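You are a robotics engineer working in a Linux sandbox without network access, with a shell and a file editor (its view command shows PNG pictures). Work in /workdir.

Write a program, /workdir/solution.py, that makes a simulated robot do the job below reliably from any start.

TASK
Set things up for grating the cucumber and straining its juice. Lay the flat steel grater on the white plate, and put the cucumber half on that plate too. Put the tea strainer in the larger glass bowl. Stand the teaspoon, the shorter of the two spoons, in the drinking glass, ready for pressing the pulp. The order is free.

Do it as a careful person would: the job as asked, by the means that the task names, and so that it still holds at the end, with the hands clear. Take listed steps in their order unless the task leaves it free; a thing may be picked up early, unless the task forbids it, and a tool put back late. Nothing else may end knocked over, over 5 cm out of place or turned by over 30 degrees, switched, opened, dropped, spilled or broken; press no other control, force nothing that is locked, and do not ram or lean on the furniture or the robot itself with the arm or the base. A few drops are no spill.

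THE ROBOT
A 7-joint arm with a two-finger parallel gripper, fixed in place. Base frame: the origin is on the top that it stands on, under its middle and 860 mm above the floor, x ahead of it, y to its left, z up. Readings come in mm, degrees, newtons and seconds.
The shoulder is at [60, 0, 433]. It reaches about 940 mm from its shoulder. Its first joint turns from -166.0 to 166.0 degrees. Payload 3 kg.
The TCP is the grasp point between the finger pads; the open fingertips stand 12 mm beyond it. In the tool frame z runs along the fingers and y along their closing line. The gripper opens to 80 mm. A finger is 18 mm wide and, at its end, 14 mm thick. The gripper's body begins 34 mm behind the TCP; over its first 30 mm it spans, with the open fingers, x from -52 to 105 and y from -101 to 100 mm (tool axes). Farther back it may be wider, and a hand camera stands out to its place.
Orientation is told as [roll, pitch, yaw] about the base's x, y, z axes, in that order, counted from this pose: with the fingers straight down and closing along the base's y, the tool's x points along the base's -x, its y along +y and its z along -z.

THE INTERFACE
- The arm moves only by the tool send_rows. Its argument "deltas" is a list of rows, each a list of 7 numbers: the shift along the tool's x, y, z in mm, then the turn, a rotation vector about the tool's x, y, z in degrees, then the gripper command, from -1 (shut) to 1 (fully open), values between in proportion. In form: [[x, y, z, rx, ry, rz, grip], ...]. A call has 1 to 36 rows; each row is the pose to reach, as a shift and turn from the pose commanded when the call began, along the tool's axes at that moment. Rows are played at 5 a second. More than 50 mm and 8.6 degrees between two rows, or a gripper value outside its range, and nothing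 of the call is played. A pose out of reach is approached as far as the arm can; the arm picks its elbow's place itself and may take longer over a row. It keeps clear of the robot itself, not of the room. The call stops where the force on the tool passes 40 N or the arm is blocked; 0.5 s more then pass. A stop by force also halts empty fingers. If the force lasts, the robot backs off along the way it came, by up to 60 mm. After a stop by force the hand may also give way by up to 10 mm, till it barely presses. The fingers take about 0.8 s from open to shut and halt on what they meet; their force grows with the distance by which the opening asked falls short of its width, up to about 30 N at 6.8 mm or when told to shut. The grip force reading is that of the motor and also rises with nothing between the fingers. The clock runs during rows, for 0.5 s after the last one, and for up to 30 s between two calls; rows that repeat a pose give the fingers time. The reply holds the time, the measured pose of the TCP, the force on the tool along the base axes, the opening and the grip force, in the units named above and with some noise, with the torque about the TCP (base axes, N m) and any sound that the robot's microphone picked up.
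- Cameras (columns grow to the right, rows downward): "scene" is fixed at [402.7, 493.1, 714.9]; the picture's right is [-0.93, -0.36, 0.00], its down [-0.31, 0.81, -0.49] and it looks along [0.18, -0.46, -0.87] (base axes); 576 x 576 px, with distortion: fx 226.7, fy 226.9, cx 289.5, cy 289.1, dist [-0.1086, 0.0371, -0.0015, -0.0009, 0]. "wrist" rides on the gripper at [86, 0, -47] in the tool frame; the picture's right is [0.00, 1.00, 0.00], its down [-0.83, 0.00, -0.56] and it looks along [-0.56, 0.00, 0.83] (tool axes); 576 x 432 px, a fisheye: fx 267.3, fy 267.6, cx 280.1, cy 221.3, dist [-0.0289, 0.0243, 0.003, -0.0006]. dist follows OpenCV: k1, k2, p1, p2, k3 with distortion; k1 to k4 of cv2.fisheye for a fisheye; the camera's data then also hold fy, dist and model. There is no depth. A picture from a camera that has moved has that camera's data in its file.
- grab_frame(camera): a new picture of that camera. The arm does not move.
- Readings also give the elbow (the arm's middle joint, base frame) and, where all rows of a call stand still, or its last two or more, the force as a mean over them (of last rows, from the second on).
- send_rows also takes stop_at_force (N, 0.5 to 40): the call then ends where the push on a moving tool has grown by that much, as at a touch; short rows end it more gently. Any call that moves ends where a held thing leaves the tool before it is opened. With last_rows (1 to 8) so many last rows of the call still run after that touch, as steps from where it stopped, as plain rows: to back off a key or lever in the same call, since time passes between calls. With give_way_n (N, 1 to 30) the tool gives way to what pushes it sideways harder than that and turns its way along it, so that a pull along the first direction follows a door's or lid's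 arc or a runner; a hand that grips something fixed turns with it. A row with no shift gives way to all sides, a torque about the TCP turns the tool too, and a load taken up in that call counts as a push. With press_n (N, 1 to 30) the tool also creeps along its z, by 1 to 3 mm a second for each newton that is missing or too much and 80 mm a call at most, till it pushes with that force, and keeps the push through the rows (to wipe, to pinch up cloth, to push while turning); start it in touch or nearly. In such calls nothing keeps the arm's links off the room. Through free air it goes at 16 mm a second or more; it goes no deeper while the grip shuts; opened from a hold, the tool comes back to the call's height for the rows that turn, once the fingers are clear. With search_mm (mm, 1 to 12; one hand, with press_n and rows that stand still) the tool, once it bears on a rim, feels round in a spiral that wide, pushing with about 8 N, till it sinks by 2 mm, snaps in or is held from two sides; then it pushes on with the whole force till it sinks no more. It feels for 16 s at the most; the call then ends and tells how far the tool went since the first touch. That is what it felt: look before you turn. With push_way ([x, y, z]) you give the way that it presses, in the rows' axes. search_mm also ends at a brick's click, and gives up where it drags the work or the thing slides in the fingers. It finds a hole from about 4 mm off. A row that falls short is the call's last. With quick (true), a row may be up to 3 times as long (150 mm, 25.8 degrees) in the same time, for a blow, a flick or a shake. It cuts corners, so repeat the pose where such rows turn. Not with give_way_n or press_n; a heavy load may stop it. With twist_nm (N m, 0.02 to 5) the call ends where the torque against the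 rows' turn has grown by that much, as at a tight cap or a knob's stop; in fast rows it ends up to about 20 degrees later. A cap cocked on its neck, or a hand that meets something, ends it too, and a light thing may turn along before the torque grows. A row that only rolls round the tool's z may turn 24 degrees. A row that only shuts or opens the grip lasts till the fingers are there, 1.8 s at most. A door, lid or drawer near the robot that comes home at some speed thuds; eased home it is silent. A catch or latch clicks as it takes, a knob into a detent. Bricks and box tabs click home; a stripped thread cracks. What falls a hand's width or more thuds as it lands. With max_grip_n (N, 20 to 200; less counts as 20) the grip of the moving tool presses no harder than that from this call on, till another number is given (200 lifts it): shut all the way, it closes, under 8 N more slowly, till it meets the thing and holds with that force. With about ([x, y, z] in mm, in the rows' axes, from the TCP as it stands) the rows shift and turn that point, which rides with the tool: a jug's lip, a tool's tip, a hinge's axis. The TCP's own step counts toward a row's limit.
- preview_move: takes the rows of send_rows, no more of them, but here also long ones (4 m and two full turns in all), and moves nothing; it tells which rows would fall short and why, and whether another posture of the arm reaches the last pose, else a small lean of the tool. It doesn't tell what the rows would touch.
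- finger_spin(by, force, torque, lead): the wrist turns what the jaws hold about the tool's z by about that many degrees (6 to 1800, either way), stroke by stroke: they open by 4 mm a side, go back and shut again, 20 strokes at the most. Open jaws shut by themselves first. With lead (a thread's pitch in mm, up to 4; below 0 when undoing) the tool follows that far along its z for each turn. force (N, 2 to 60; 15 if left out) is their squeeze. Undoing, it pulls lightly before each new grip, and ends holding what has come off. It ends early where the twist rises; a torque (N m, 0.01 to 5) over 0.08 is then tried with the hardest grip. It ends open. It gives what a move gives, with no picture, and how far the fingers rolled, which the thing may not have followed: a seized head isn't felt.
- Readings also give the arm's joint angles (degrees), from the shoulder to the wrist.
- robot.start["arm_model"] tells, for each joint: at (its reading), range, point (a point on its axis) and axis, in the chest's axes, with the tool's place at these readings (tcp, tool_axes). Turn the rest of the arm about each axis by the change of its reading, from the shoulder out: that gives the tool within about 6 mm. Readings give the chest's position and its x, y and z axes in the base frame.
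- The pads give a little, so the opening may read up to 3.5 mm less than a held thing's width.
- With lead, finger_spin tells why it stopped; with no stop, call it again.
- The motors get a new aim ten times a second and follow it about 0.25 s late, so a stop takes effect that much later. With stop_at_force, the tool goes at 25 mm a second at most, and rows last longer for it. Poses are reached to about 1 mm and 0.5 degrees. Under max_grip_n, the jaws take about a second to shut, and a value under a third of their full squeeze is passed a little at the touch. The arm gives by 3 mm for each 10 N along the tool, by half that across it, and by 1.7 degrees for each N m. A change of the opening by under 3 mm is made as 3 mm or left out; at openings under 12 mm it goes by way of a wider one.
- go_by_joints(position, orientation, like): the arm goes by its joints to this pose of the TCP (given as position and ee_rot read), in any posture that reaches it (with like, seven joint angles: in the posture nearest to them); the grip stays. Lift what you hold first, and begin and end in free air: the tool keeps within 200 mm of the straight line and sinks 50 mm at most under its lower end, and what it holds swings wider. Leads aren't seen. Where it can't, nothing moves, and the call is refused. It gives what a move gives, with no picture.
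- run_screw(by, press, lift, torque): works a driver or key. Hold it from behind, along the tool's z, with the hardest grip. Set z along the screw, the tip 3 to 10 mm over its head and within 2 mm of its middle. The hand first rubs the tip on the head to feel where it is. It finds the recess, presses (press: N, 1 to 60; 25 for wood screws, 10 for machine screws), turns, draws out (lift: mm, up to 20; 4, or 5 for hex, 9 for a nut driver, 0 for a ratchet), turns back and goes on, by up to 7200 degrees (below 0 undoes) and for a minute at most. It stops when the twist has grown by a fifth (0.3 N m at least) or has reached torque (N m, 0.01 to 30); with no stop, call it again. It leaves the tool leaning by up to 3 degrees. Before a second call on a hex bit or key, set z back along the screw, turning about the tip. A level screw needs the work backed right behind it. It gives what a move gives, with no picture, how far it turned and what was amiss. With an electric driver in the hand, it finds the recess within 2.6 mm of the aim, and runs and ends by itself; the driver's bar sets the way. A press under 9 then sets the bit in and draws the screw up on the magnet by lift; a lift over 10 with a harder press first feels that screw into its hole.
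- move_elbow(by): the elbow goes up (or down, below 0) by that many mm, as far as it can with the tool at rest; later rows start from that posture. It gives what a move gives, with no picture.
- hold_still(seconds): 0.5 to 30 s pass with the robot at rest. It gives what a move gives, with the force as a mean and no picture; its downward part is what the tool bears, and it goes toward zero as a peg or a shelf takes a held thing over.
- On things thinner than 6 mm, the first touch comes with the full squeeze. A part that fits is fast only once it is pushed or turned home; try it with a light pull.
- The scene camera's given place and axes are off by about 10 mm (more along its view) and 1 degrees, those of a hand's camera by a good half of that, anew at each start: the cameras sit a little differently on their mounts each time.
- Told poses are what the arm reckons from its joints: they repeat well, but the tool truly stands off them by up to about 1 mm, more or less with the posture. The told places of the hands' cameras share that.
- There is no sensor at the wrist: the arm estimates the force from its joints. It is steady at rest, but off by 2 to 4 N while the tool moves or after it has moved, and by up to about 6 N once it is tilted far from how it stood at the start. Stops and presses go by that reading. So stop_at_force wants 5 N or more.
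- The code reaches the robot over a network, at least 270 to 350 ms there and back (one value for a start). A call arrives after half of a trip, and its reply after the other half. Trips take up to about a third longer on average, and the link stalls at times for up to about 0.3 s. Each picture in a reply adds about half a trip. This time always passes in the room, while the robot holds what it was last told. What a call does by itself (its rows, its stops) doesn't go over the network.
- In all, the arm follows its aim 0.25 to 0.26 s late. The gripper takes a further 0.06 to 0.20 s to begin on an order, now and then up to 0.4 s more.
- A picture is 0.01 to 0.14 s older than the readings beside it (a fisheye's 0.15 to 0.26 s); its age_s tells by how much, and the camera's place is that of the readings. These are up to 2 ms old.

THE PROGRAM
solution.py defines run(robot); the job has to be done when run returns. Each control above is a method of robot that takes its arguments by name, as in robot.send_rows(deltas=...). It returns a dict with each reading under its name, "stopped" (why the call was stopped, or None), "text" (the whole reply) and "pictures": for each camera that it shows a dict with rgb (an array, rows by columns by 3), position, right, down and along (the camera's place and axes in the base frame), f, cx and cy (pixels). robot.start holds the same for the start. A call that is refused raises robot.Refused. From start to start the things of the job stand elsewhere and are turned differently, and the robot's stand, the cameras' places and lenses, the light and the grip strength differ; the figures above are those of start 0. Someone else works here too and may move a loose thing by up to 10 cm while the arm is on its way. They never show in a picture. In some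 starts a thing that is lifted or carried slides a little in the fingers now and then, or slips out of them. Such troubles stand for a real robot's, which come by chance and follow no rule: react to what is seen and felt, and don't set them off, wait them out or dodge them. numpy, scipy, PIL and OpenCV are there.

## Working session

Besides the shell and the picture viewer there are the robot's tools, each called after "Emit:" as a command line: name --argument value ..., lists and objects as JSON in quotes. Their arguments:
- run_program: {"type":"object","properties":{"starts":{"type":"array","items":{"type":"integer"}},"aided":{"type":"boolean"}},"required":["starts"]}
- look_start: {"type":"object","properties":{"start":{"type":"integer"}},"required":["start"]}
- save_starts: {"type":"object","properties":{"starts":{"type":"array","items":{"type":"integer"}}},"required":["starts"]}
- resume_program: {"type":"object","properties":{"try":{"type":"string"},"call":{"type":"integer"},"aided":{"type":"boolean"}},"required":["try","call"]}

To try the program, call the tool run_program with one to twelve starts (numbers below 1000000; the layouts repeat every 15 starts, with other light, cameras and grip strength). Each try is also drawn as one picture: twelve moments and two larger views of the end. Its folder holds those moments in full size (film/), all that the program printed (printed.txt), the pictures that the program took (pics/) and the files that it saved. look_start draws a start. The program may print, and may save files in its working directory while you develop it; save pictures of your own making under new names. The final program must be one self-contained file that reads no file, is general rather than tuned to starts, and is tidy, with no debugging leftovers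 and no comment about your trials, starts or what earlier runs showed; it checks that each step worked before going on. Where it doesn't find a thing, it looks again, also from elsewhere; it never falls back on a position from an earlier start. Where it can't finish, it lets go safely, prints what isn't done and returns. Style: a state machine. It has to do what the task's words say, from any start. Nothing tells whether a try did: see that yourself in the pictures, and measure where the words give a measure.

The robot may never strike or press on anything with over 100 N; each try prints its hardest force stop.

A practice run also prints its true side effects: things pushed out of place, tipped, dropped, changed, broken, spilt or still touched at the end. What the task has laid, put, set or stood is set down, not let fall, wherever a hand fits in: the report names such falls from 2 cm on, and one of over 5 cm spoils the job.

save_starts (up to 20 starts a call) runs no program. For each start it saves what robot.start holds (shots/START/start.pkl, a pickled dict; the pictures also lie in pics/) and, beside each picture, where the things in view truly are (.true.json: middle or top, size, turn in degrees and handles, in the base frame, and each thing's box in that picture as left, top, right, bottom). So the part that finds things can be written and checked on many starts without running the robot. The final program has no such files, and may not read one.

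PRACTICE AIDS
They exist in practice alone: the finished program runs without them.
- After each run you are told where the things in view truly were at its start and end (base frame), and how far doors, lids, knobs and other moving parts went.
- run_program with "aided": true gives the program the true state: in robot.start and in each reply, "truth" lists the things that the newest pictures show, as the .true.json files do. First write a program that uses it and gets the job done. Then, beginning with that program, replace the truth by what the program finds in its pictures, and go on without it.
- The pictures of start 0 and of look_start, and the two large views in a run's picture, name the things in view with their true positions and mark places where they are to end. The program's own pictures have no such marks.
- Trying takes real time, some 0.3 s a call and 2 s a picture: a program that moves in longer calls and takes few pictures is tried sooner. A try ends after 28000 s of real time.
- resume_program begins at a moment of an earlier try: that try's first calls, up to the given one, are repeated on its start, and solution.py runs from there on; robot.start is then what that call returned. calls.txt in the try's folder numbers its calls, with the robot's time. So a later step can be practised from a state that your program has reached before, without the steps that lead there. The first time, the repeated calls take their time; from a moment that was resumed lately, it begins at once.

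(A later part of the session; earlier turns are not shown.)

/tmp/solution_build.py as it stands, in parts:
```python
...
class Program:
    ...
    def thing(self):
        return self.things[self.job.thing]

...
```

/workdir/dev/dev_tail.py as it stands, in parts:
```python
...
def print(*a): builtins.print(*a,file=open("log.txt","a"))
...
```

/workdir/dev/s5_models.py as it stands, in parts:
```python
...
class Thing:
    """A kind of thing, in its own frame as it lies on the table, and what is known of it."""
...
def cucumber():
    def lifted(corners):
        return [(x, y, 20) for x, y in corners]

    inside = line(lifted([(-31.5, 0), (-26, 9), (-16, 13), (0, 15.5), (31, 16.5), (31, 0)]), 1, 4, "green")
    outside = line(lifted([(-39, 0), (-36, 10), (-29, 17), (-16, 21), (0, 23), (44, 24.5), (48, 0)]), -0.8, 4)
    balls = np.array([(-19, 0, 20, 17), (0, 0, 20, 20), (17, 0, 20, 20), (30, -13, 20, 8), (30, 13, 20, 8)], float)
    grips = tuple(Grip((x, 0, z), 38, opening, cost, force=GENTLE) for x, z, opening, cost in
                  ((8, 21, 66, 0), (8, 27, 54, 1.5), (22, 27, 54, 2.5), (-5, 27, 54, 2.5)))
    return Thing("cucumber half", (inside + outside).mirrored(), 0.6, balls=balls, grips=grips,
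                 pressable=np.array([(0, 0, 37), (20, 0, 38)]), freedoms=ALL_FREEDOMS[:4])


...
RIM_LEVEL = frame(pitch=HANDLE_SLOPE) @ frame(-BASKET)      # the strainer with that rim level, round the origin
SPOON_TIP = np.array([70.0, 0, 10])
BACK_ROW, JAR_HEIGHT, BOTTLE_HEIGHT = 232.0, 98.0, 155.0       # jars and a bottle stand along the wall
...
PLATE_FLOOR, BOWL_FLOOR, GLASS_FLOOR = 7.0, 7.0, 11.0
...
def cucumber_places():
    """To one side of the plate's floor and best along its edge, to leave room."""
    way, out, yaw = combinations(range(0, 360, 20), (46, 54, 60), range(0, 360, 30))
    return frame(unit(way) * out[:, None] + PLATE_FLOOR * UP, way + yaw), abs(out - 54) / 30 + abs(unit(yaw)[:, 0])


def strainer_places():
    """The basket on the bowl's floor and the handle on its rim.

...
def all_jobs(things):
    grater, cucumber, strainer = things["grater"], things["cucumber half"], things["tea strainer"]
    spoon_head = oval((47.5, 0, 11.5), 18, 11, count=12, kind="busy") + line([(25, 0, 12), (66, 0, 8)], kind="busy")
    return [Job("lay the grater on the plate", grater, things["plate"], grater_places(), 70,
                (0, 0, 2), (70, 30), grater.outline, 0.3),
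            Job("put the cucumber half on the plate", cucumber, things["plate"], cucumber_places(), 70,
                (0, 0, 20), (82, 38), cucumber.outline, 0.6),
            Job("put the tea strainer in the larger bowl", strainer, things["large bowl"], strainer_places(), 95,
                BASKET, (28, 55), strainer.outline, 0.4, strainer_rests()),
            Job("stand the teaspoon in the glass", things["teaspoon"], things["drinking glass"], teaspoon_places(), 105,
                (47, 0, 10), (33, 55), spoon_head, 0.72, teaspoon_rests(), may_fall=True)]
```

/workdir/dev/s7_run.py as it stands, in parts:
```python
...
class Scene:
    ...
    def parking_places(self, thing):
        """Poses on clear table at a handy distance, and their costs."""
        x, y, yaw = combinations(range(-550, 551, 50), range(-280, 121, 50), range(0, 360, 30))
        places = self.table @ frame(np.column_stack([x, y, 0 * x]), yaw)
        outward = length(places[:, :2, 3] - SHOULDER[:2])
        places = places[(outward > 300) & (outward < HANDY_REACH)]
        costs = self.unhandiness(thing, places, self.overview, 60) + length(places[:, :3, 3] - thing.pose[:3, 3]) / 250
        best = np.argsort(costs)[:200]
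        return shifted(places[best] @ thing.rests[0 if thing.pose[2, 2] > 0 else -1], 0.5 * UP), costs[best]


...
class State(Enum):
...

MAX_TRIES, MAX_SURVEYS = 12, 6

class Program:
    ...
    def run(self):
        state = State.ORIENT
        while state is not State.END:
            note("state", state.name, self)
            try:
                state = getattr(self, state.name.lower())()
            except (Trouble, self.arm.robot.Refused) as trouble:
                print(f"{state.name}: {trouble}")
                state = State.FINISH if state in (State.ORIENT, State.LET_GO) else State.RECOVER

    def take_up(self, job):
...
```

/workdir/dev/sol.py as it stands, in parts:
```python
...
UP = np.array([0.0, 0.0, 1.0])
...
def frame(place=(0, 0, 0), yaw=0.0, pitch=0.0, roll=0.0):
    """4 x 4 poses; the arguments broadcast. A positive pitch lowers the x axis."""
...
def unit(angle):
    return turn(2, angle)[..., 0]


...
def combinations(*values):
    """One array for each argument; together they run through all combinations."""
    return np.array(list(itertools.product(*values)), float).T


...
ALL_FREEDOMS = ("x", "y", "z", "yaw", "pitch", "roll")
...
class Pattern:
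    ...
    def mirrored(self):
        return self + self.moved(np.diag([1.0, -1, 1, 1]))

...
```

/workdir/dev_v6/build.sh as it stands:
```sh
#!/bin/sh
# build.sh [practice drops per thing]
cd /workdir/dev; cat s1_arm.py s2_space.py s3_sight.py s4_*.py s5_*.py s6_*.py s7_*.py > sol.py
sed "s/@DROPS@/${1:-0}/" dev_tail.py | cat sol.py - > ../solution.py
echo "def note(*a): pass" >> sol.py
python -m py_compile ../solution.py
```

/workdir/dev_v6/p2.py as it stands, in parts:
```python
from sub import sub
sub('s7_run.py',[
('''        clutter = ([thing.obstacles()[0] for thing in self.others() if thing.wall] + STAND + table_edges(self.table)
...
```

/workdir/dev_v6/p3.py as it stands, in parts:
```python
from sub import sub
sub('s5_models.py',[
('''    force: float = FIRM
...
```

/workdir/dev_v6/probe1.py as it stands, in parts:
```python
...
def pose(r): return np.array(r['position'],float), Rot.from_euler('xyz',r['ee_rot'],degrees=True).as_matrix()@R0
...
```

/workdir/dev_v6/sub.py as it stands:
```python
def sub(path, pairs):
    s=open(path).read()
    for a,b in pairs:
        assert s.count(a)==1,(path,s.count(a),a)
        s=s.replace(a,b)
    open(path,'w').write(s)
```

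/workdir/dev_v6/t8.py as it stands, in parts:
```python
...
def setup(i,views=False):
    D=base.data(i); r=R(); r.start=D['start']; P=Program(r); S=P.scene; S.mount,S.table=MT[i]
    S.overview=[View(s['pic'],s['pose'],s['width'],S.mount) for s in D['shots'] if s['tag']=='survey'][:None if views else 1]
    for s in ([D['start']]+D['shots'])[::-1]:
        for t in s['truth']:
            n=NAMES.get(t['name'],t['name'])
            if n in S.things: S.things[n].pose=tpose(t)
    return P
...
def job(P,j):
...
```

View /tmp/s.png

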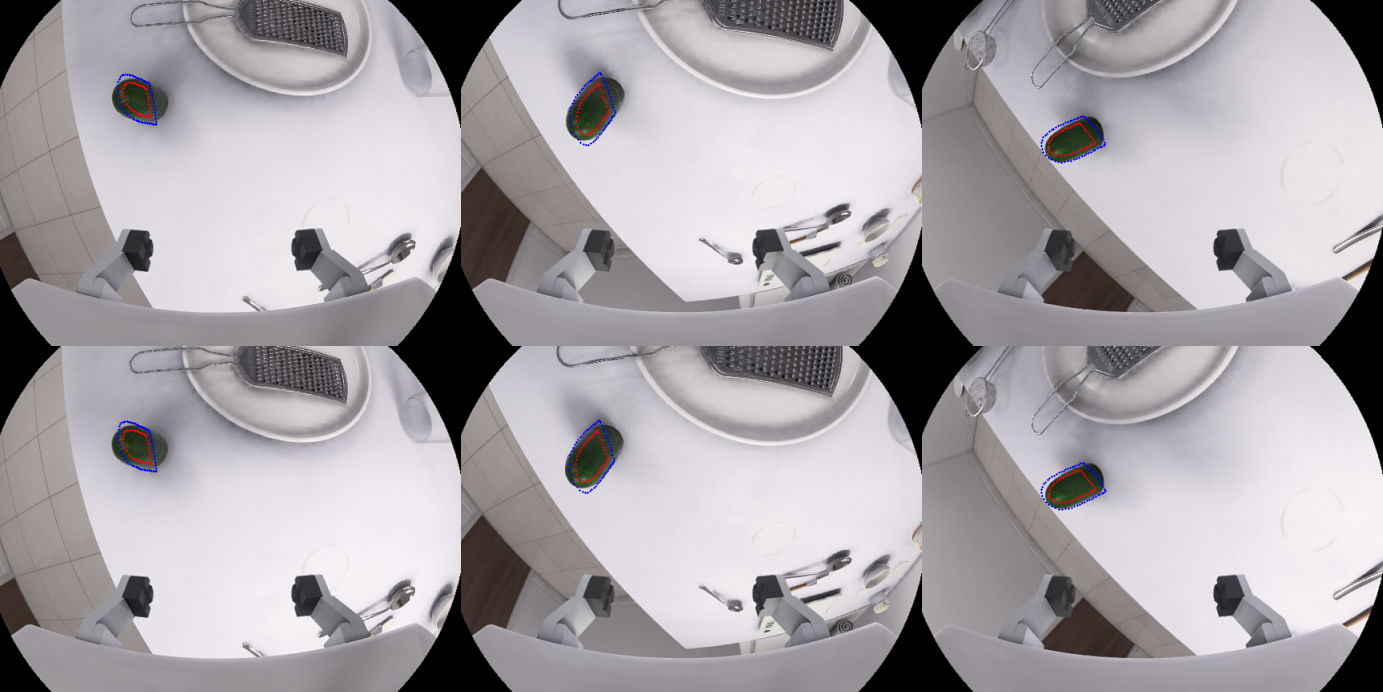

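```bash
cd /workdir/dev && python - <<'E'
from sub import sub
sub('s5_models.py',[
('''                  ((8, 21, 66, 0), (8, 27, 54, 1.5), (22, 27, 54, 2.5), (-5, 27, 54, 2.5)))
    return Thing("cucumber half", (inside + outside).mirrored(), 0.6, balls=balls, grips=grips,
                 pressable=np.array([(0, 0, 37), (20, 0, 38)]), freedoms=ALL_FREEDOMS[:4])
''','''                  ((8, 21, 66, 0), (8, 27, 54, 1.5), (22, 27, 54, 2.5), (-5, 27, 54, 2.5), (-8, 20, 66, 2.5)))
    return Thing("cucumber half", (inside + outside).mirrored(), 0.6, balls=balls, grips=grips,
                 pressable=np.array([(0, 0, 37), (20, 0, 38)]), rests=(frame(), ON_CUT_END), freedoms=ALL_FREEDOMS[:4])
'''),
('''SPOON_TIP =''','''ON_CUT_END = frame((0, 0, 36), pitch=89) @ frame((0, 0, -20))       # the cucumber half standing up
SPOON_TIP ='''),
('''    way, out, yaw = combinations(range(0, 360, 20), (46, 54, 60), range(0, 360, 30))
    return frame(unit(way) * out[:, None] + PLATE_FLOOR * UP, way + yaw), abs(out - 54) / 30 + abs(unit(yaw)[:, 0])
''','''    way, out, yaw = combinations(range(0, 360, 20), (46, 54, 60), range(0, 360, 30))
    lying = frame(unit(way) * out[:, None] + PLATE_FLOOR * UP, way + yaw)
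    standing = lying[out == 54] @ ON_CUT_END
    costs = np.r_[abs(out - 54) / 30 + abs(unit(yaw)[:, 0]), np.full(len(standing), 6)]
    return np.concatenate([lying, standing]), costs
'''),
('(0, 0, 20), (82, 38), cucumber.outline, 0.6)','(0, 0, 20), (82, 48), cucumber.outline, 0.55)'),
])
sub('s7_run.py',[
('thing.rests[0 if thing.pose[2, 2] > 0 else -1]','thing.rests[0 if thing.pose[2, 2] > 0.5 else -1]'),
('''MAX_TRIES, MAX_SURVEYS = 12, 6''','''MAX_TRIES, MAX_SURVEYS, MAX_TROUBLES = 12, 6, 120'''),
('''        state = State.ORIENT
        while''','''        state, troubles = State.ORIENT, 0
        while'''),
('''                state = State.FINISH if state in (State.ORIENT, State.LET_GO) else State.RECOVER
''','''                troubles += 1
                if state in (State.ORIENT, State.LET_GO):
                    state = State.FINISH
                elif troubles < MAX_TROUBLES:
                    state = State.RECOVER
                else:
                    state = State.LET_GO if self.scene.load else State.FINISH
'''),
])
E
./build.sh 0; cat > t46.py <<'E'
from t23 import *
for i,xy in ((2,(306,-385)),(0,(560,0)),(3,(650,60))):
    P=setup(i,True); c=P.scene.things['cucumber half']; c.pose=frame((*xy,0),40)@ON_CUT_END; c.handled=True
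    print(job(P,P.jobs[1]), np.round(c.pose[:3,0],2))
# grater after the cucumber
for i in (0,5,8,11):
    P=setup(i,True); print(job(P,P.jobs[1]),'|',job(P,P.jobs[0]))
E
python t46.py
```

```text
cucumb x-8 y0 a89 b0 cam+ c3.0+6.1 t0 [ 0.01  0.02 -1.  ]
cucumb x-5 y0 a89 b-0 cam- c2.8+6.1 t0 [ 0.01  0.02 -1.  ]
cucumb x-8 y0 a89 b-0 cam- c2.8+6.1 t0 [ 0.01  0.02 -1.  ]
cucumb x8 y0 a-0 b0 cam+ c0.3+0.4 t0 | grater x100 y0 a-15 b-0 cam- c4.2+3.0 t19
cucumb x8 y0 a0 b-0 cam- c0.5+0.5 t0 | grater x100 y0 a-15 b-0 cam- c4.5+3.2 t19
cucumb x8 y0 a-0 b0 cam+ c0.3+0.4 t0 | PARK grater x-62 y0 a15 b-0 cam+ c4.6+2.3 t15 > grater x100 y0 a-15 b0 cam- c4.0+2.8 t19
cucumb x8 y0 a0 b-0 cam- c0.4+0.4 t0 | PARK grater x32 y0 a25 b0 cam+ c2.9+3.0 t25 > grater x100 y0 a-15 b0 cam- c4.1+2.7 t19
```

```bash
cd /workdir/dev && ls; cat build.sh; wc -l s*.py dev_tail.py ../solution.py
```

```text
base.py
build.sh
collect.py
ctl.py
dev_tail.py
gt.npy
gt.py
holds.pkl
kin.py
lay.py
lg.sh
lib0.py
mont.py
mt.pkl
mt2.pkl
ov.py
p1.py
p2.py
p3.py
p4.py
p5.py
p6.py
pad.py
pad2.py
ped.py
probe1.py
probe2.py
probe3.py
rec.py
room.py
room2.py
s1_arm.py
s2_space.py
s3_sight.py
s4_things.py
s5_models.py
s6_plan.py
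s7_run.py
shape.py
shape2.py
sm.sh
sol.py
sub.py
t1.py
t10.py
t11.py
t12.py
t13.py
t14.py
t15.py
t16.py
t17.py
t18.py
t19.py
t2.py
t20.py
t21.py
t22.py
t23.py
t24.py
t25.py
t26.py
t27.py
t28.py
t29.py
t3.py
t30.py
t31.py
t32.py
t33.py
t34.py
t35.py
t36.py
t37.py
t38.py
t39.py
t4.py
t40.py
t41.py
t42.py
t43.py
t44.py
t45.py
t46.py
t5.py
t6.py
t7.py
t8.py
t9.py
v1.py
v2.py
v3.py
v4.py
#!/bin/sh
# build.sh [practice drops per thing]
cd /workdir/dev; cat s1_arm.py s2_space.py s3_sight.py s4_*.py s5_*.py s6_*.py s7_*.py > sol.py
sed "s/@DROPS@/${1:-0}/" dev_tail.py | cat sol.py - > ../solution.py
echo "def note(*a): pass" >> sol.py
python -m py_compile ../solution.py
   209 s1_arm.py
   303 s2_space.py
   162 s3_sight.py
   175 s4_things.py
   365 s5_models.py
   200 s6_plan.py
   560 s7_run.py
    12 shape.py
    27 shape2.py
  1975 sol.py
     6 sub.py
    85 dev_tail.py
  2059 ../solution.py
  6138 total
```

```bash
cd /workdir/dev && cat s7_run.py
```

```text
# ---------------------------------------------------------------- what the robot knows of the table


def slides(x=0.0, z=0.0, pitch=0.0):
    """Motions of a thing between the pads, in the tool frame. It swings about the fingertips."""
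    return frame(np.stack(np.broadcast_arrays(x, 0, z + 6), -1), 0, pitch) @ frame([0, 0, -6])


class Load:
    """The thing in the hand, and its pose in the tool frame."""

    def __init__(self, thing, view):
        self.thing = thing
        self.hold = self.first_hold = np.linalg.inv(view.tool) @ thing.pose
        self.marks = thing.outline.snapped(thing.pose, view) if thing.outline.kind == "edges" else None
        self.dangles = False        # it has swung so far that its pose is lost

    def cover(self):
        return self.thing.cover(self.hold)

    def swept(self):
        """Balls round all that the thing may take up while it is carried, as it may swing in the fingers."""
        angles = np.arange(-90, 91, 22.5) if self.dangles else self.thing.swing * np.array([-1, 0, 1])
        return np.vstack([self.thing.cover(hold) for hold in slides(pitch=angles) @ self.hold])

    def follow(self, view):
        """Sees whether the thing has slid or swung between the fingers since it was taken."""
        if self.marks is None or len(self.marks.points) < 20 or self.dangles:
            return
        x, z, pitch = combinations(range(-12, 13, 2), (-2, 0, 2, 4, 7), range(-40, 41, 2))
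        holds = np.concatenate([slides(x, z, pitch) @ self.first_hold, [self.hold]])
        *scores, present = self.marks.scores(view.tool @ holds, [view])
        best = np.argmax(scores * (1 - 0.006 * abs(x) - 0.015 * abs(z) - 0.004 * abs(pitch)))
        self.dangles = max(scores) + self.thing.outline.scores(view.tool @ holds[::7], [view]).max() < 0.35
        note("hold", self, view, present, scores[best], (x[best], z[best], pitch[best]), holds[best])
        if scores[best] > max(0.25, 1.35 * present):
            self.hold = holds[best]


class Scene:
    """Takes pictures, and keeps where the table and the things are and what the hand holds."""

    def __init__(self, arm):
        self.arm, self.things = arm, all_things()
        self.mount, self.table = frame(), None
        self.overview, self.guesses, self.surveys = [], {}, 0
        self.load = self.view = None        # what is in the hand, and the newest picture

    def others(self, *left_out):
        carried = self.load and self.load.thing
        return [thing for thing in self.things.values() if thing.pose is not None and thing not in (carried, *left_out)]

    def space(self, without=None, hollow=(), margin=1.0):
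        """The free space as far as it is known, with the hand as it is. The hand may enter the hollow things."""
        if self.table is None:
            return Space([])
        obstacles = [part for thing in self.others(without, *hollow) for part in thing.obstacles()]
        bowl, glass, bottle = (self.things[name] for name in ("large bowl", "drinking glass", "bottle"))
        gap = -2000 if bowl.pose is None else (np.linalg.inv(self.table) @ bowl.pose)[0, 3]
        height = BOTTLE_HEIGHT if bowl.pose is None or bottle.pose is None else JAR_HEIGHT
        zones = [block(self.table, xs, (BACK_ROW, 400), (-50, height), 3)
                 for xs in ((-3000, gap - 125), (gap + 125, 3000))]
        if not self.overview:
            zones.append(block(self.table, (-750, 750), (-400, 400), (-50, BOTTLE_HEIGHT), 3))
        berths = [post(thing.pose[:3, 3], thing.wall[-1][0] + 70, HANDLE_HEIGHT if thing.filled else thing.wall[-1][1], 0)
                  for thing in (bowl, glass) if thing.pose is not None]
        clutter = ([thing.obstacles()[0] for thing in self.others() if thing.wall] + STAND + table_edges(self.table)
                   + [replace(zone, margin=50) for zone in zones])
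        clutter = [replace(region, heights=(-900, 2000)) for region in clutter]
        return Space(obstacles + furniture(self.table), zones, berths,
                     [Vessel(thing.pose[:3, 3], thing.wall, margin) for thing in hollow],
                     clutter if self.load else [],
                     self.arm.width, self.load.swept() if self.load else NO_LOAD)

    def space_round(self, thing):
        """The free space for taking a thing, which may lie in or on a vessel."""
        points = thing.cover(thing.pose)[:, :2]
        hollow = [other for other in self.others() if other.wall and len(other.wall) > 1
                  and length(points - other.pose[:2, 3]).min() < other.wall[-1][0]]
        return self.space(thing, hollow, 3.0)

    def picture(self):
        picture = self.arm.robot.grab_frame(camera="wrist")["pictures"]["wrist"]
        self.view = View(picture, self.arm.pose, self.arm.width, self.mount)
        return self.view

    def glance(self):
        """A picture of what lies beyond the load, if there is one."""
        view = self.picture()
        if self.load:
            self.load.follow(view)
            view.hide(self.load.cover())
        return view

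    def ensure_hold(self):
        if self.load and self.arm.held_width() < 0.5:
            raise Trouble(f"the {self.load.thing.name} has slipped out")

    def look(self, place, distance, slants, vain=(), across=None):
        """Views of a place, one for each slant, each from another side."""
        views, space = [], self.space()
        for slant in slants:
            others = [view.pose for view in views]
            for joints in viewpoints(place, distance, slant, space, self.arm.joints, others, vain, across):
                arrived = self.arm.travel(joints, space)
                self.ensure_hold()
                if arrived:
                    views.append(self.glance())
                    break
        return views

    def look_round(self, ways):
        """Views all round, with the hand drawn in so far that it needs no knowledge of the room."""
        def drawn_in(way):
            return frame(SHOULDER * (1, 1, 0), way) @ frame([340, 0, 320], 0, -10) @ DOWN

        arm, views, space = self.arm, [], Space([])
        now = heading(arm.pose[:3, 3] - SHOULDER)
        arm.glide(shifted(arm.pose, drawn_in(now)[:3, 3] - arm.pose[:3, 3]), step=40)
        for way in sorted(ways, reverse=bool(now > 0)):
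            joints, costs = space.best_postures(drawn_in(way)[None], arm.joints)
            if np.isfinite(costs[0]) and arm.travel(joints[0], space):
                views.append(self.picture())
        return views

    def survey(self):
        """Looks over all of the table that is in reach, each time from other places, and finds the things."""
        offset, slant, views = 110 * (self.surveys % 2), 20 * (self.surveys % 3), []
        self.surveys += 1
        for row, y in enumerate((-270, -30, 200)):
            for x in np.arange(-560, 650, 240)[::-1 if row % 2 else 1] + offset:
                place = apply(self.table, [(x, y, 0)])[0]
                if 230 < length(place) and length(place - SHOULDER * (1, 1, 0)) < 1000:
                    views += self.look(place, 310, [slant])
        if len(views) < 3:
            raise Trouble("the table could not be looked over")
        chart = Chart(views, self.table, TABLE_HALF + 20)
        found = []
        for thing in self.things.values():
            if not thing.placed:
                fits = [fit for fit in thing.search(chart) if not any(thing.clashes(fit[0], other) for other in found)]
                self.guesses[thing] = [pose for pose, score in fits if score >= 0.4 * thing.least]
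                if fits and fits[0][1] >= thing.least and thing.is_believed(*fits[0]):
                    thing.pose = fits[0][0]
                    found.append(thing)
        marks = [self.things[name] for name in ("plate", "drinking glass", "grater")]
        marks = [thing for thing in marks if thing.pose is not None]
        if marks and not self.overview:
            self.mount = true_mount(self.mount, views, marks)
        self.overview = views

    def find(self, thing, slants=(0, 25)):
        """Looks closely where the thing was last seen, then where else it might be. Returns the views that show it."""
        seen = []
        guesses = ([] if thing.pose is None else [thing.pose] * 2) + ([] if self.load else self.guesses.get(thing, []))
        while guesses and len(seen) < (3 if self.load else 5):
            guess = guesses.pop(0)
            middle = thing.middle(guess)
            if sum(length(middle - place) < 50 for place in seen) > (guess is thing.pose):
                continue
            seen.append(middle)
            views = self.look(middle, thing.view_distance(), slants, thing.vain, None if thing.wall else guess[:3, 0])
            if not views:
                continue
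            chart = Chart(views, frame(guess[:3, 3] * (1, 1, 0)), (150, 150))
            pose, score = thing.locate(chart, wide=thing.was_left_near(guess))
            note("find", thing.name, pose, score, len(views))
            free = not any(thing.clashes(pose, other) for other in self.others(thing) if other.seen or thing.handled)
            if free and length(thing.middle(pose) - middle) >= 50 and score >= 0.5 * thing.least:
                guesses.insert(0, pose)
            elif free and thing.is_believed(pose, score):
                thing.pose, thing.seen, thing.vain, thing.lost = pose, score, (), False
                return views
            elif guess is thing.pose:
                thing.vain = (*thing.vain[-3:], *[view.pose for view in views])
        thing.lost = True
        return []

    def track(self, thing, share):
        """How the thing has shifted in the newest picture, or None if it's gone.

        It has to show with that share of the score that it had at a close look, and nowhere near much better.
        """
        views, footing = [self.view], thing.footing()
        pose, score = thing.fit(thing.pose, views, span=4.0)
        rival, rival_score = thing.search(Chart(views, footing, (110, 110)), [np.linalg.inv(footing) @ thing.pose], 4)[0]
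        note("track", thing.name, pose, score, thing.seen, rival_score, pose_gap(rival, thing.pose)[0])
        if score < max(share * thing.seen, 0.7 * rival_score) or pose_gap(pose, thing.pose)[0] > 15:
            return None
        return pose @ np.linalg.inv(thing.pose)

    def shows(self, thing, tool):
        """Whether the camera sees enough of a thing from that pose of the tool, past what the hand holds."""
        return self.view.share_in_sight(apply(thing.pose, thing.outline.points), tool) > 0.4

    def unhandiness(self, thing, places, views, caution):
        """For level poses of the thing on the table: grows with the reach and with what lies near.

        What the views show lying there is weighted by the caution.
        """
        reach, outward = thing.outline.reach(), places[:, :3, 3] - SHOULDER * (1, 1, 0)
        ground = (oval((0, 0, 3), reach + 15, 50, kind="busy") + oval((0, 0, 3), reach, 25, count=30)
                  + line([(-reach, 0, 3), (reach, 0, 3)], spacing=10))
        tall = [part for other in self.others(thing) for part in other.obstacles()] + STAND + self.space().zones
        room = clearance(tall, apply(places, [(-40, 0, 70), (0, 0, 70)]), np.zeros(2))
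        inside = (TABLE_HALF - abs((np.linalg.inv(self.table) @ places)[:, :2, 3])).min(-1)
        return (caution * ground.scores(places, views) + ((length(outward) - 500) / 150) ** 2
                + (wrap(heading(places[:, :2, 0]) - heading(outward)) / 100) ** 2
                + 4 * np.maximum(0, 1 - room / 130) ** 2 + 20 * np.maximum(0, 1 - inside / 80) ** 2)

    def parking_places(self, thing):
        """Poses on clear table at a handy distance, and their costs."""
        x, y, yaw = combinations(range(-550, 551, 50), range(-280, 121, 50), range(0, 360, 30))
        places = self.table @ frame(np.column_stack([x, y, 0 * x]), yaw)
        outward = length(places[:, :2, 3] - SHOULDER[:2])
        places = places[(outward > 300) & (outward < HANDY_REACH)]
        costs = self.unhandiness(thing, places, self.overview, 60) + length(places[:, :3, 3] - thing.pose[:3, 3]) / 250
        best = np.argsort(costs)[:200]
        return shifted(places[best] @ thing.rests[0 if thing.pose[2, 2] > 0.5 else -1], 0.5 * UP), costs[best]


# ---------------------------------------------------------------- the program

class State(Enum):
    ORIENT = auto()         # find the camera's mount and the table
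    SURVEY = auto()         # look over the table for all things
    CHOOSE = auto()         # take up the next job that isn't done
    LOCATE = auto()         # look closely at the job's target and thing
    APPROACH = auto()       # plan, and hover over the thing
    DESCEND = auto()        # bring the fingers down to it
    DRAG = auto()           # pull a thing that can't be taken to where it can
    GRASP = auto()
    LIFT = auto()
    SIGHT = auto()          # look at the target past the load
    CARRY = auto()          # bring the load beside its place
    LOWER = auto()          # bring it close over its place, with an eye on load and target
    PLACE = auto()          # set it down and draw back
    CHECK = auto()          # see whether it lies as asked
    RECOVER = auto()        # get the hand free after a trouble
    LET_GO = auto()         # set down a load that can't be brought anywhere
    REVIEW = auto()         # see whether all still holds
    FINISH = auto()
    END = auto()


class Errand(Enum):
    DELIVER = auto()        # bring the thing to its target
    PARK = auto()           # bring it to a spot on the table where it can be taken better
    DRAG = auto()           # only drag it a little way over the table


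MAX_TRIES, MAX_SURVEYS, MAX_TROUBLES = 12, 6, 120


class Program:
    """The state machine. Each state is the method of its name, which returns the next state."""

    def __init__(self, robot):
        self.arm = Arm(robot)
        self.scene = Scene(self.arm)
        self.jobs = all_jobs(self.scene.things)
        self.job = self.thing = self.target = self.errand = self.move = self.grip = None
        self.sighted = False        # whether the target has been looked at since the thing was taken
        self.snags = 0              # troubles since the thing was taken

    def run(self):
        state, troubles = State.ORIENT, 0
        while state is not State.END:
            note("state", state.name, self)
            try:
                state = getattr(self, state.name.lower())()
            except (Trouble, self.arm.robot.Refused) as trouble:
                print(f"{state.name}: {trouble}")
                troubles += 1
                if state in (State.ORIENT, State.LET_GO):
                    state = State.FINISH
                elif troubles < MAX_TROUBLES:
                    state = State.RECOVER
                else:
                    state = State.LET_GO if self.scene.load else State.FINISH

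    def take_up(self, job):
        self.job, self.thing, self.target, self.move = job, job.thing, job.target, None

    def places(self, errand):
        if errand is Errand.PARK:
            return self.scene.parking_places(self.thing)
        return self.job.in_target(self.job.places[0]), self.job.places[1]

    def placing_space(self, errand, hold, grip):
        hollow = [self.target] if errand is Errand.DELIVER else []
        return replace(self.scene.space(self.thing, hollow), opening=grip.parted(), load=self.thing.cover(hold))

    def placing(self, errand, places, hold, grip, near):
        """The best move that sets the thing down at one of the places, if held so; or None."""
        dangling = self.scene.load and self.scene.load.dangles
        rise = self.job.rise if errand is Errand.DELIVER else 150 if dangling else 75
        return place_move(*places, rise, hold, self.placing_space(errand, hold, grip), near)

    def plan(self, errand, grips):
        """The pick that is cheapest together with its placing, as (cost, errand, move, grip)."""
        best, places = (np.inf, errand, None, None), self.places(errand)
        picks = pick_moves(self.thing, grips, places, self.scene.space_round(self.thing), self.arm.joints,
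                           self.job.misses)
        for count, (move, grip, least) in enumerate(picks):
            if least + 0.5 > best[0] or count > (80 if best[0] > AWKWARD else 30):
                break
            hold = np.linalg.inv(move.way[-1]) @ grip.turned(self.thing.pose)
            placing = self.placing(errand, places, hold, grip, move.posture)
            if placing is not None and move.cost + placing.cost < best[0]:
                best = move.cost + placing.cost, errand, move, grip
        return best

    def plan_drag(self):
        scene, thing = self.scene, self.thing
        shifts = DRAG_LENGTH * unit(np.arange(0, 360, 20))
        scene.view.hide(thing.cover(np.linalg.inv(scene.view.tool) @ thing.pose) + (0, 0, 0, 8))
        costs = scene.unhandiness(thing, frame(shifts) @ thing.footing(), [scene.view], 25)
        move = drag_move(thing, shifts, costs, scene.space_round(thing), self.arm.joints)
        return np.inf, Errand.DRAG, move, Grip((0, 0, 0), 0, 0)

    def follow(self, thing, share):
        """Shifts the move along with the thing that it is aimed at; tells whether that is still there."""
        shift = self.scene.track(thing, share)
        if shift is not None:
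            thing.pose, self.move.way = shift @ thing.pose, shift @ self.move.way
        return shift is not None

    def release(self):
        arm, scene = self.arm, self.scene
        self.thing.pose, scene.load = arm.pose @ scene.load.hold, None
        arm.set_opening(self.grip.parted())
        arm.play(way_out(arm.told), stop_at_force=2 * TOUCH)

    def orient(self):
        views = []
        for ways in ((-90, -30, 30, 90), (-60, 0, 60), (-120, -15, 120)):
            views += self.scene.look_round(ways)
            mount = find_mount(views) if views else None
            if mount is not None:
                for view in views:
                    view.set_mount(mount)
                table, score = find_table(views)
                note("table", table[:3, 3], heading(table[:2, 0]), score)
                if score > 0.9:
                    self.scene.mount, self.scene.table = mount, table
                    return State.SURVEY
        raise Trouble("the table was not found")

    def survey(self):
        if self.scene.surveys < MAX_SURVEYS:
            self.scene.survey()
            for thing in [job.thing for job in self.jobs if job.thing.pose is None]:
                self.scene.find(thing)
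        return State.CHOOSE

    def choose(self):
        waiting = [job for job in self.jobs if not job.thing.placed and job.tries < MAX_TRIES]
        if not waiting:
            return State.REVIEW
        self.take_up(min(waiting, key=lambda job: job.tries // 6))
        self.job.tries += 1
        return State.LOCATE

    def locate(self):
        job, thing = self.job, self.thing
        self.arm.set_opening(FULL_OPENING)
        views = self.scene.find(self.target)
        if not views:
            print(f"The {self.target.name} is not where it was thought to be.")
            return State.SURVEY
        if not (thing.handled and job.is_shown_met(views)
                or self.scene.find(thing, (0, 25, 25) if thing.handled else (0, 25))):
            print(f"The {thing.name} is not where it was thought to be.")
            return State.SURVEY
        if not job.is_met_by(thing.pose):
            return State.APPROACH
        self.target.filled = True
        thing.placed = job.checked = job.may_fall or not thing.fallen
        return State.CHOOSE if thing.placed else State.APPROACH

    def approach(self):
        job, thing = self.job, self.thing
        best = self.plan(Errand.DELIVER, [grip for grip in thing.grips if not grip.for_parking])
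        if best[0] > AWKWARD * (1 + thing.handled * job.tries / 2):
            best = min(best, self.plan(Errand.PARK, thing.grips), key=lambda plan: plan[0])
        if best[2] is None or (len(job.misses) > 2 and best[0] > AWKWARD):
            best = min(best, self.plan(Errand.PARK, thing.skewed_grips()), key=lambda plan: plan[0])
        if best[2] is None and not job.is_met_by(thing.pose):
            best = self.plan_drag()
        cost, self.errand, self.move, self.grip = best
        note("plan", cost, self)
        if self.move is None:
            thing.placed = job.is_met_by(thing.pose)
            raise Trouble(f"no way to take the {thing.name}")
        job.misses.append(self.grip)
        if not self.arm.travel(self.move.posture, self.scene.space()):
            raise Trouble(f"no way to the {thing.name}")
        self.scene.picture()
        if not self.follow(thing, 0.25):
            raise Trouble(f"the {thing.name} has moved")
        return State.DESCEND

    def descend(self):
        arm, scene, move, thing = self.arm, self.scene, self.move, self.thing
        if not (arm.set_opening(self.grip.opening) and arm.glide(move.way[0])
                and arm.glide(move.near_end(), step=10, stop_at_force=TOUCH)):
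            raise Trouble(f"the fingers did not get down to the {thing.name}")
        scene.picture()
        if scene.track(thing, 0.15) is None:
            raise Trouble(f"the {thing.name} has moved")
        if arm.glide(shifted(move.way[-1], 5 * UP), step=10, stop_at_force=TOUCH):
            arm.glide(move.way[-1], step=0.8, stop_at_force=0.75 * TOUCH)
        note("down", self)
        if pose_gap(arm.pose, move.way[-1])[0] > 10:
            raise Trouble(f"the fingers did not get down to the {thing.name}")
        thing.handled = True
        for job in self.jobs:
            job.checked = False
        return State.DRAG if self.errand is Errand.DRAG else State.GRASP

    def drag(self):
        arm, start = self.arm, self.arm.pose
        rows = [start] * 8 + list(between(start, shifted(start, self.move.drag), 6))
        arm.play(rows, press_n=DRAG_PRESS, push_way=(-UP @ start[:3, :3]).tolist())
        note("down", self)
        self.thing.pose = shifted(self.thing.pose, (arm.pose - start)[:3, 3] * (1, 1, 0))
        arm.glide(shifted(arm.pose, 60 * UP))
        return State.CHOOSE

    def grasp(self):
        arm, scene, thing = self.arm, self.scene, self.thing
        arm.play([shifted(arm.pose, 0.2 * UP)])
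        arm.set_opening(0, max_grip_n=self.grip.force)
        thing.pose = self.grip.turned(thing.pose)
        width = arm.held_width()
        note("shut", self)
        if not max(0.7 * self.grip.width - 4, 0.5) < width < self.grip.width + 8:
            raise Trouble(f"the fingers missed the {thing.name}")
        scene.load = Load(thing, scene.picture())
        self.sighted, self.snags = False, 0
        return State.LIFT

    def lift(self):
        lifted = self.arm.glide(self.move.way[0], step=12)
        self.scene.ensure_hold()
        if not lifted:
            raise Trouble(f"the {self.thing.name} did not come up")
        self.job.misses.clear()
        self.scene.glance()
        return State.CARRY

    def sight(self):
        self.sighted = True
        if not self.scene.find(self.target, [(45, 20, 35)[self.snags % 3]]) and self.snags < 2:
            raise Trouble(f"the {self.target.name} was not found")
        return State.CARRY

    def carry(self):
        arm, scene, load = self.arm, self.scene, self.scene.load
        if load.dangles or not 0.55 * self.grip.width < arm.width < self.grip.width + 8:
            print(f"The {self.thing.name} has turned in the fingers.")
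            self.errand = Errand.PARK
        self.move = self.placing(self.errand, self.places(self.errand), load.hold, self.grip, arm.joints)
        if self.move is None:
            raise Trouble(f"no way to set the {self.thing.name} down")
        if self.errand is Errand.DELIVER:
            self.move = from_aside(self.move, self.target, self.placing_space(self.errand, load.hold, self.grip),
                                   scene.space(), lambda tool: scene.shows(self.target, tool))
            if not (self.sighted or scene.shows(self.target, self.move.way[0])):
                return State.SIGHT
        note("placing", self)
        arrived = arm.travel(self.move.posture, scene.space())
        scene.ensure_hold()
        if not arrived:
            raise Trouble(f"the {self.thing.name} did not get to its place")
        return State.LOWER

    def lower(self):
        arm, scene, move = self.arm, self.scene, self.move
        planned = scene.load.cover()
        scene.glance()
        if self.errand is Errand.PARK:
            return State.PLACE
        if scene.load.dangles or length(planned - scene.load.cover()).max() > 6 and self.snags < 3:
            print(f"The {self.thing.name} has slid in the fingers.")
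            self.snags += 1
            return State.CARRY
        if scene.shows(self.target, arm.pose) and not self.follow(self.target, 0.3) and self.snags < 2:
            raise Trouble(f"the {self.target.name} has moved")
        lowered = arm.glide(*move.way[:-1], step=16) and arm.glide(move.near_end(), step=10, stop_at_force=TOUCH)
        scene.ensure_hold()
        if not lowered:
            raise Trouble(f"the {self.thing.name} did not get down")
        if scene.shows(self.target, arm.pose) and self.snags < 2:
            scene.picture().hide(scene.load.cover())
            if scene.track(self.target, 0.25) is None:
                raise Trouble(f"the {self.target.name} has moved")
        return State.PLACE

    def place(self):
        arm, move = self.arm, self.move
        arm.glide(move.way[-1], step=10, stop_at_force=TOUCH)
        note("down", self)
        self.scene.ensure_hold()
        if self.errand is Errand.DELIVER and pose_gap(arm.pose, move.way[-1])[0] > 12:
            raise Trouble(f"the {self.thing.name} did not get down")
        self.release()
        self.thing.fallen = False
        return State.CHOOSE if self.errand is Errand.PARK else State.CHECK

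    def check(self):
        jobs = [job for job in self.jobs if job is self.job or (job.target is self.target and job.thing.placed)]
        self.target.filled = True
        self.arm.set_opening(FULL_OPENING)
        views = self.scene.find(self.target)
        for job in jobs:
            job.checked, job.thing.placed = True, bool(views) and job.is_shown_met(views)
        return State.CHOOSE

    def recover(self):
        arm, scene, thing = self.arm, self.scene, self.thing
        if scene.load and arm.held_width() < 0.5:
            thing.pose, scene.load = arm.pose @ scene.load.hold, None
            thing.pose, thing.fallen = thing.footing(), True
        if not scene.load and arm.grip < 1:
            arm.set_opening(self.grip.opening)
        if self.move is not None and len(self.move.way_back(arm.pose)):
            arm.glide(*self.move.way_back(arm.pose))
        if not scene.load:
            return State.CHOOSE
        self.snags += 1
        if self.snags > 3:
            self.errand = Errand.PARK
        return State.LET_GO if self.snags > 6 else State.CARRY if self.errand is Errand.PARK else State.SIGHT

    def let_go(self):
        arm = self.arm
        lowest = apply(arm.pose, np.vstack([self.scene.load.cover()[:, :3], fingertip_corners(arm.width)]))[:, 2].min()
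        arm.glide(shifted(arm.told, -lowest * UP), step=10, stop_at_force=TOUCH)
        self.release()
        return State.CHOOSE

    def review(self):
        unchecked = [job for job in self.jobs if job.thing.placed and not job.checked]
        if not unchecked:
            return State.FINISH
        self.take_up(unchecked[0])
        return State.CHECK

    def finish(self):
        for job in self.jobs:
            print("Done:" if job.thing.placed else "Not done:", job.words)
        return State.END


def run(robot):
    Program(robot).run()
```

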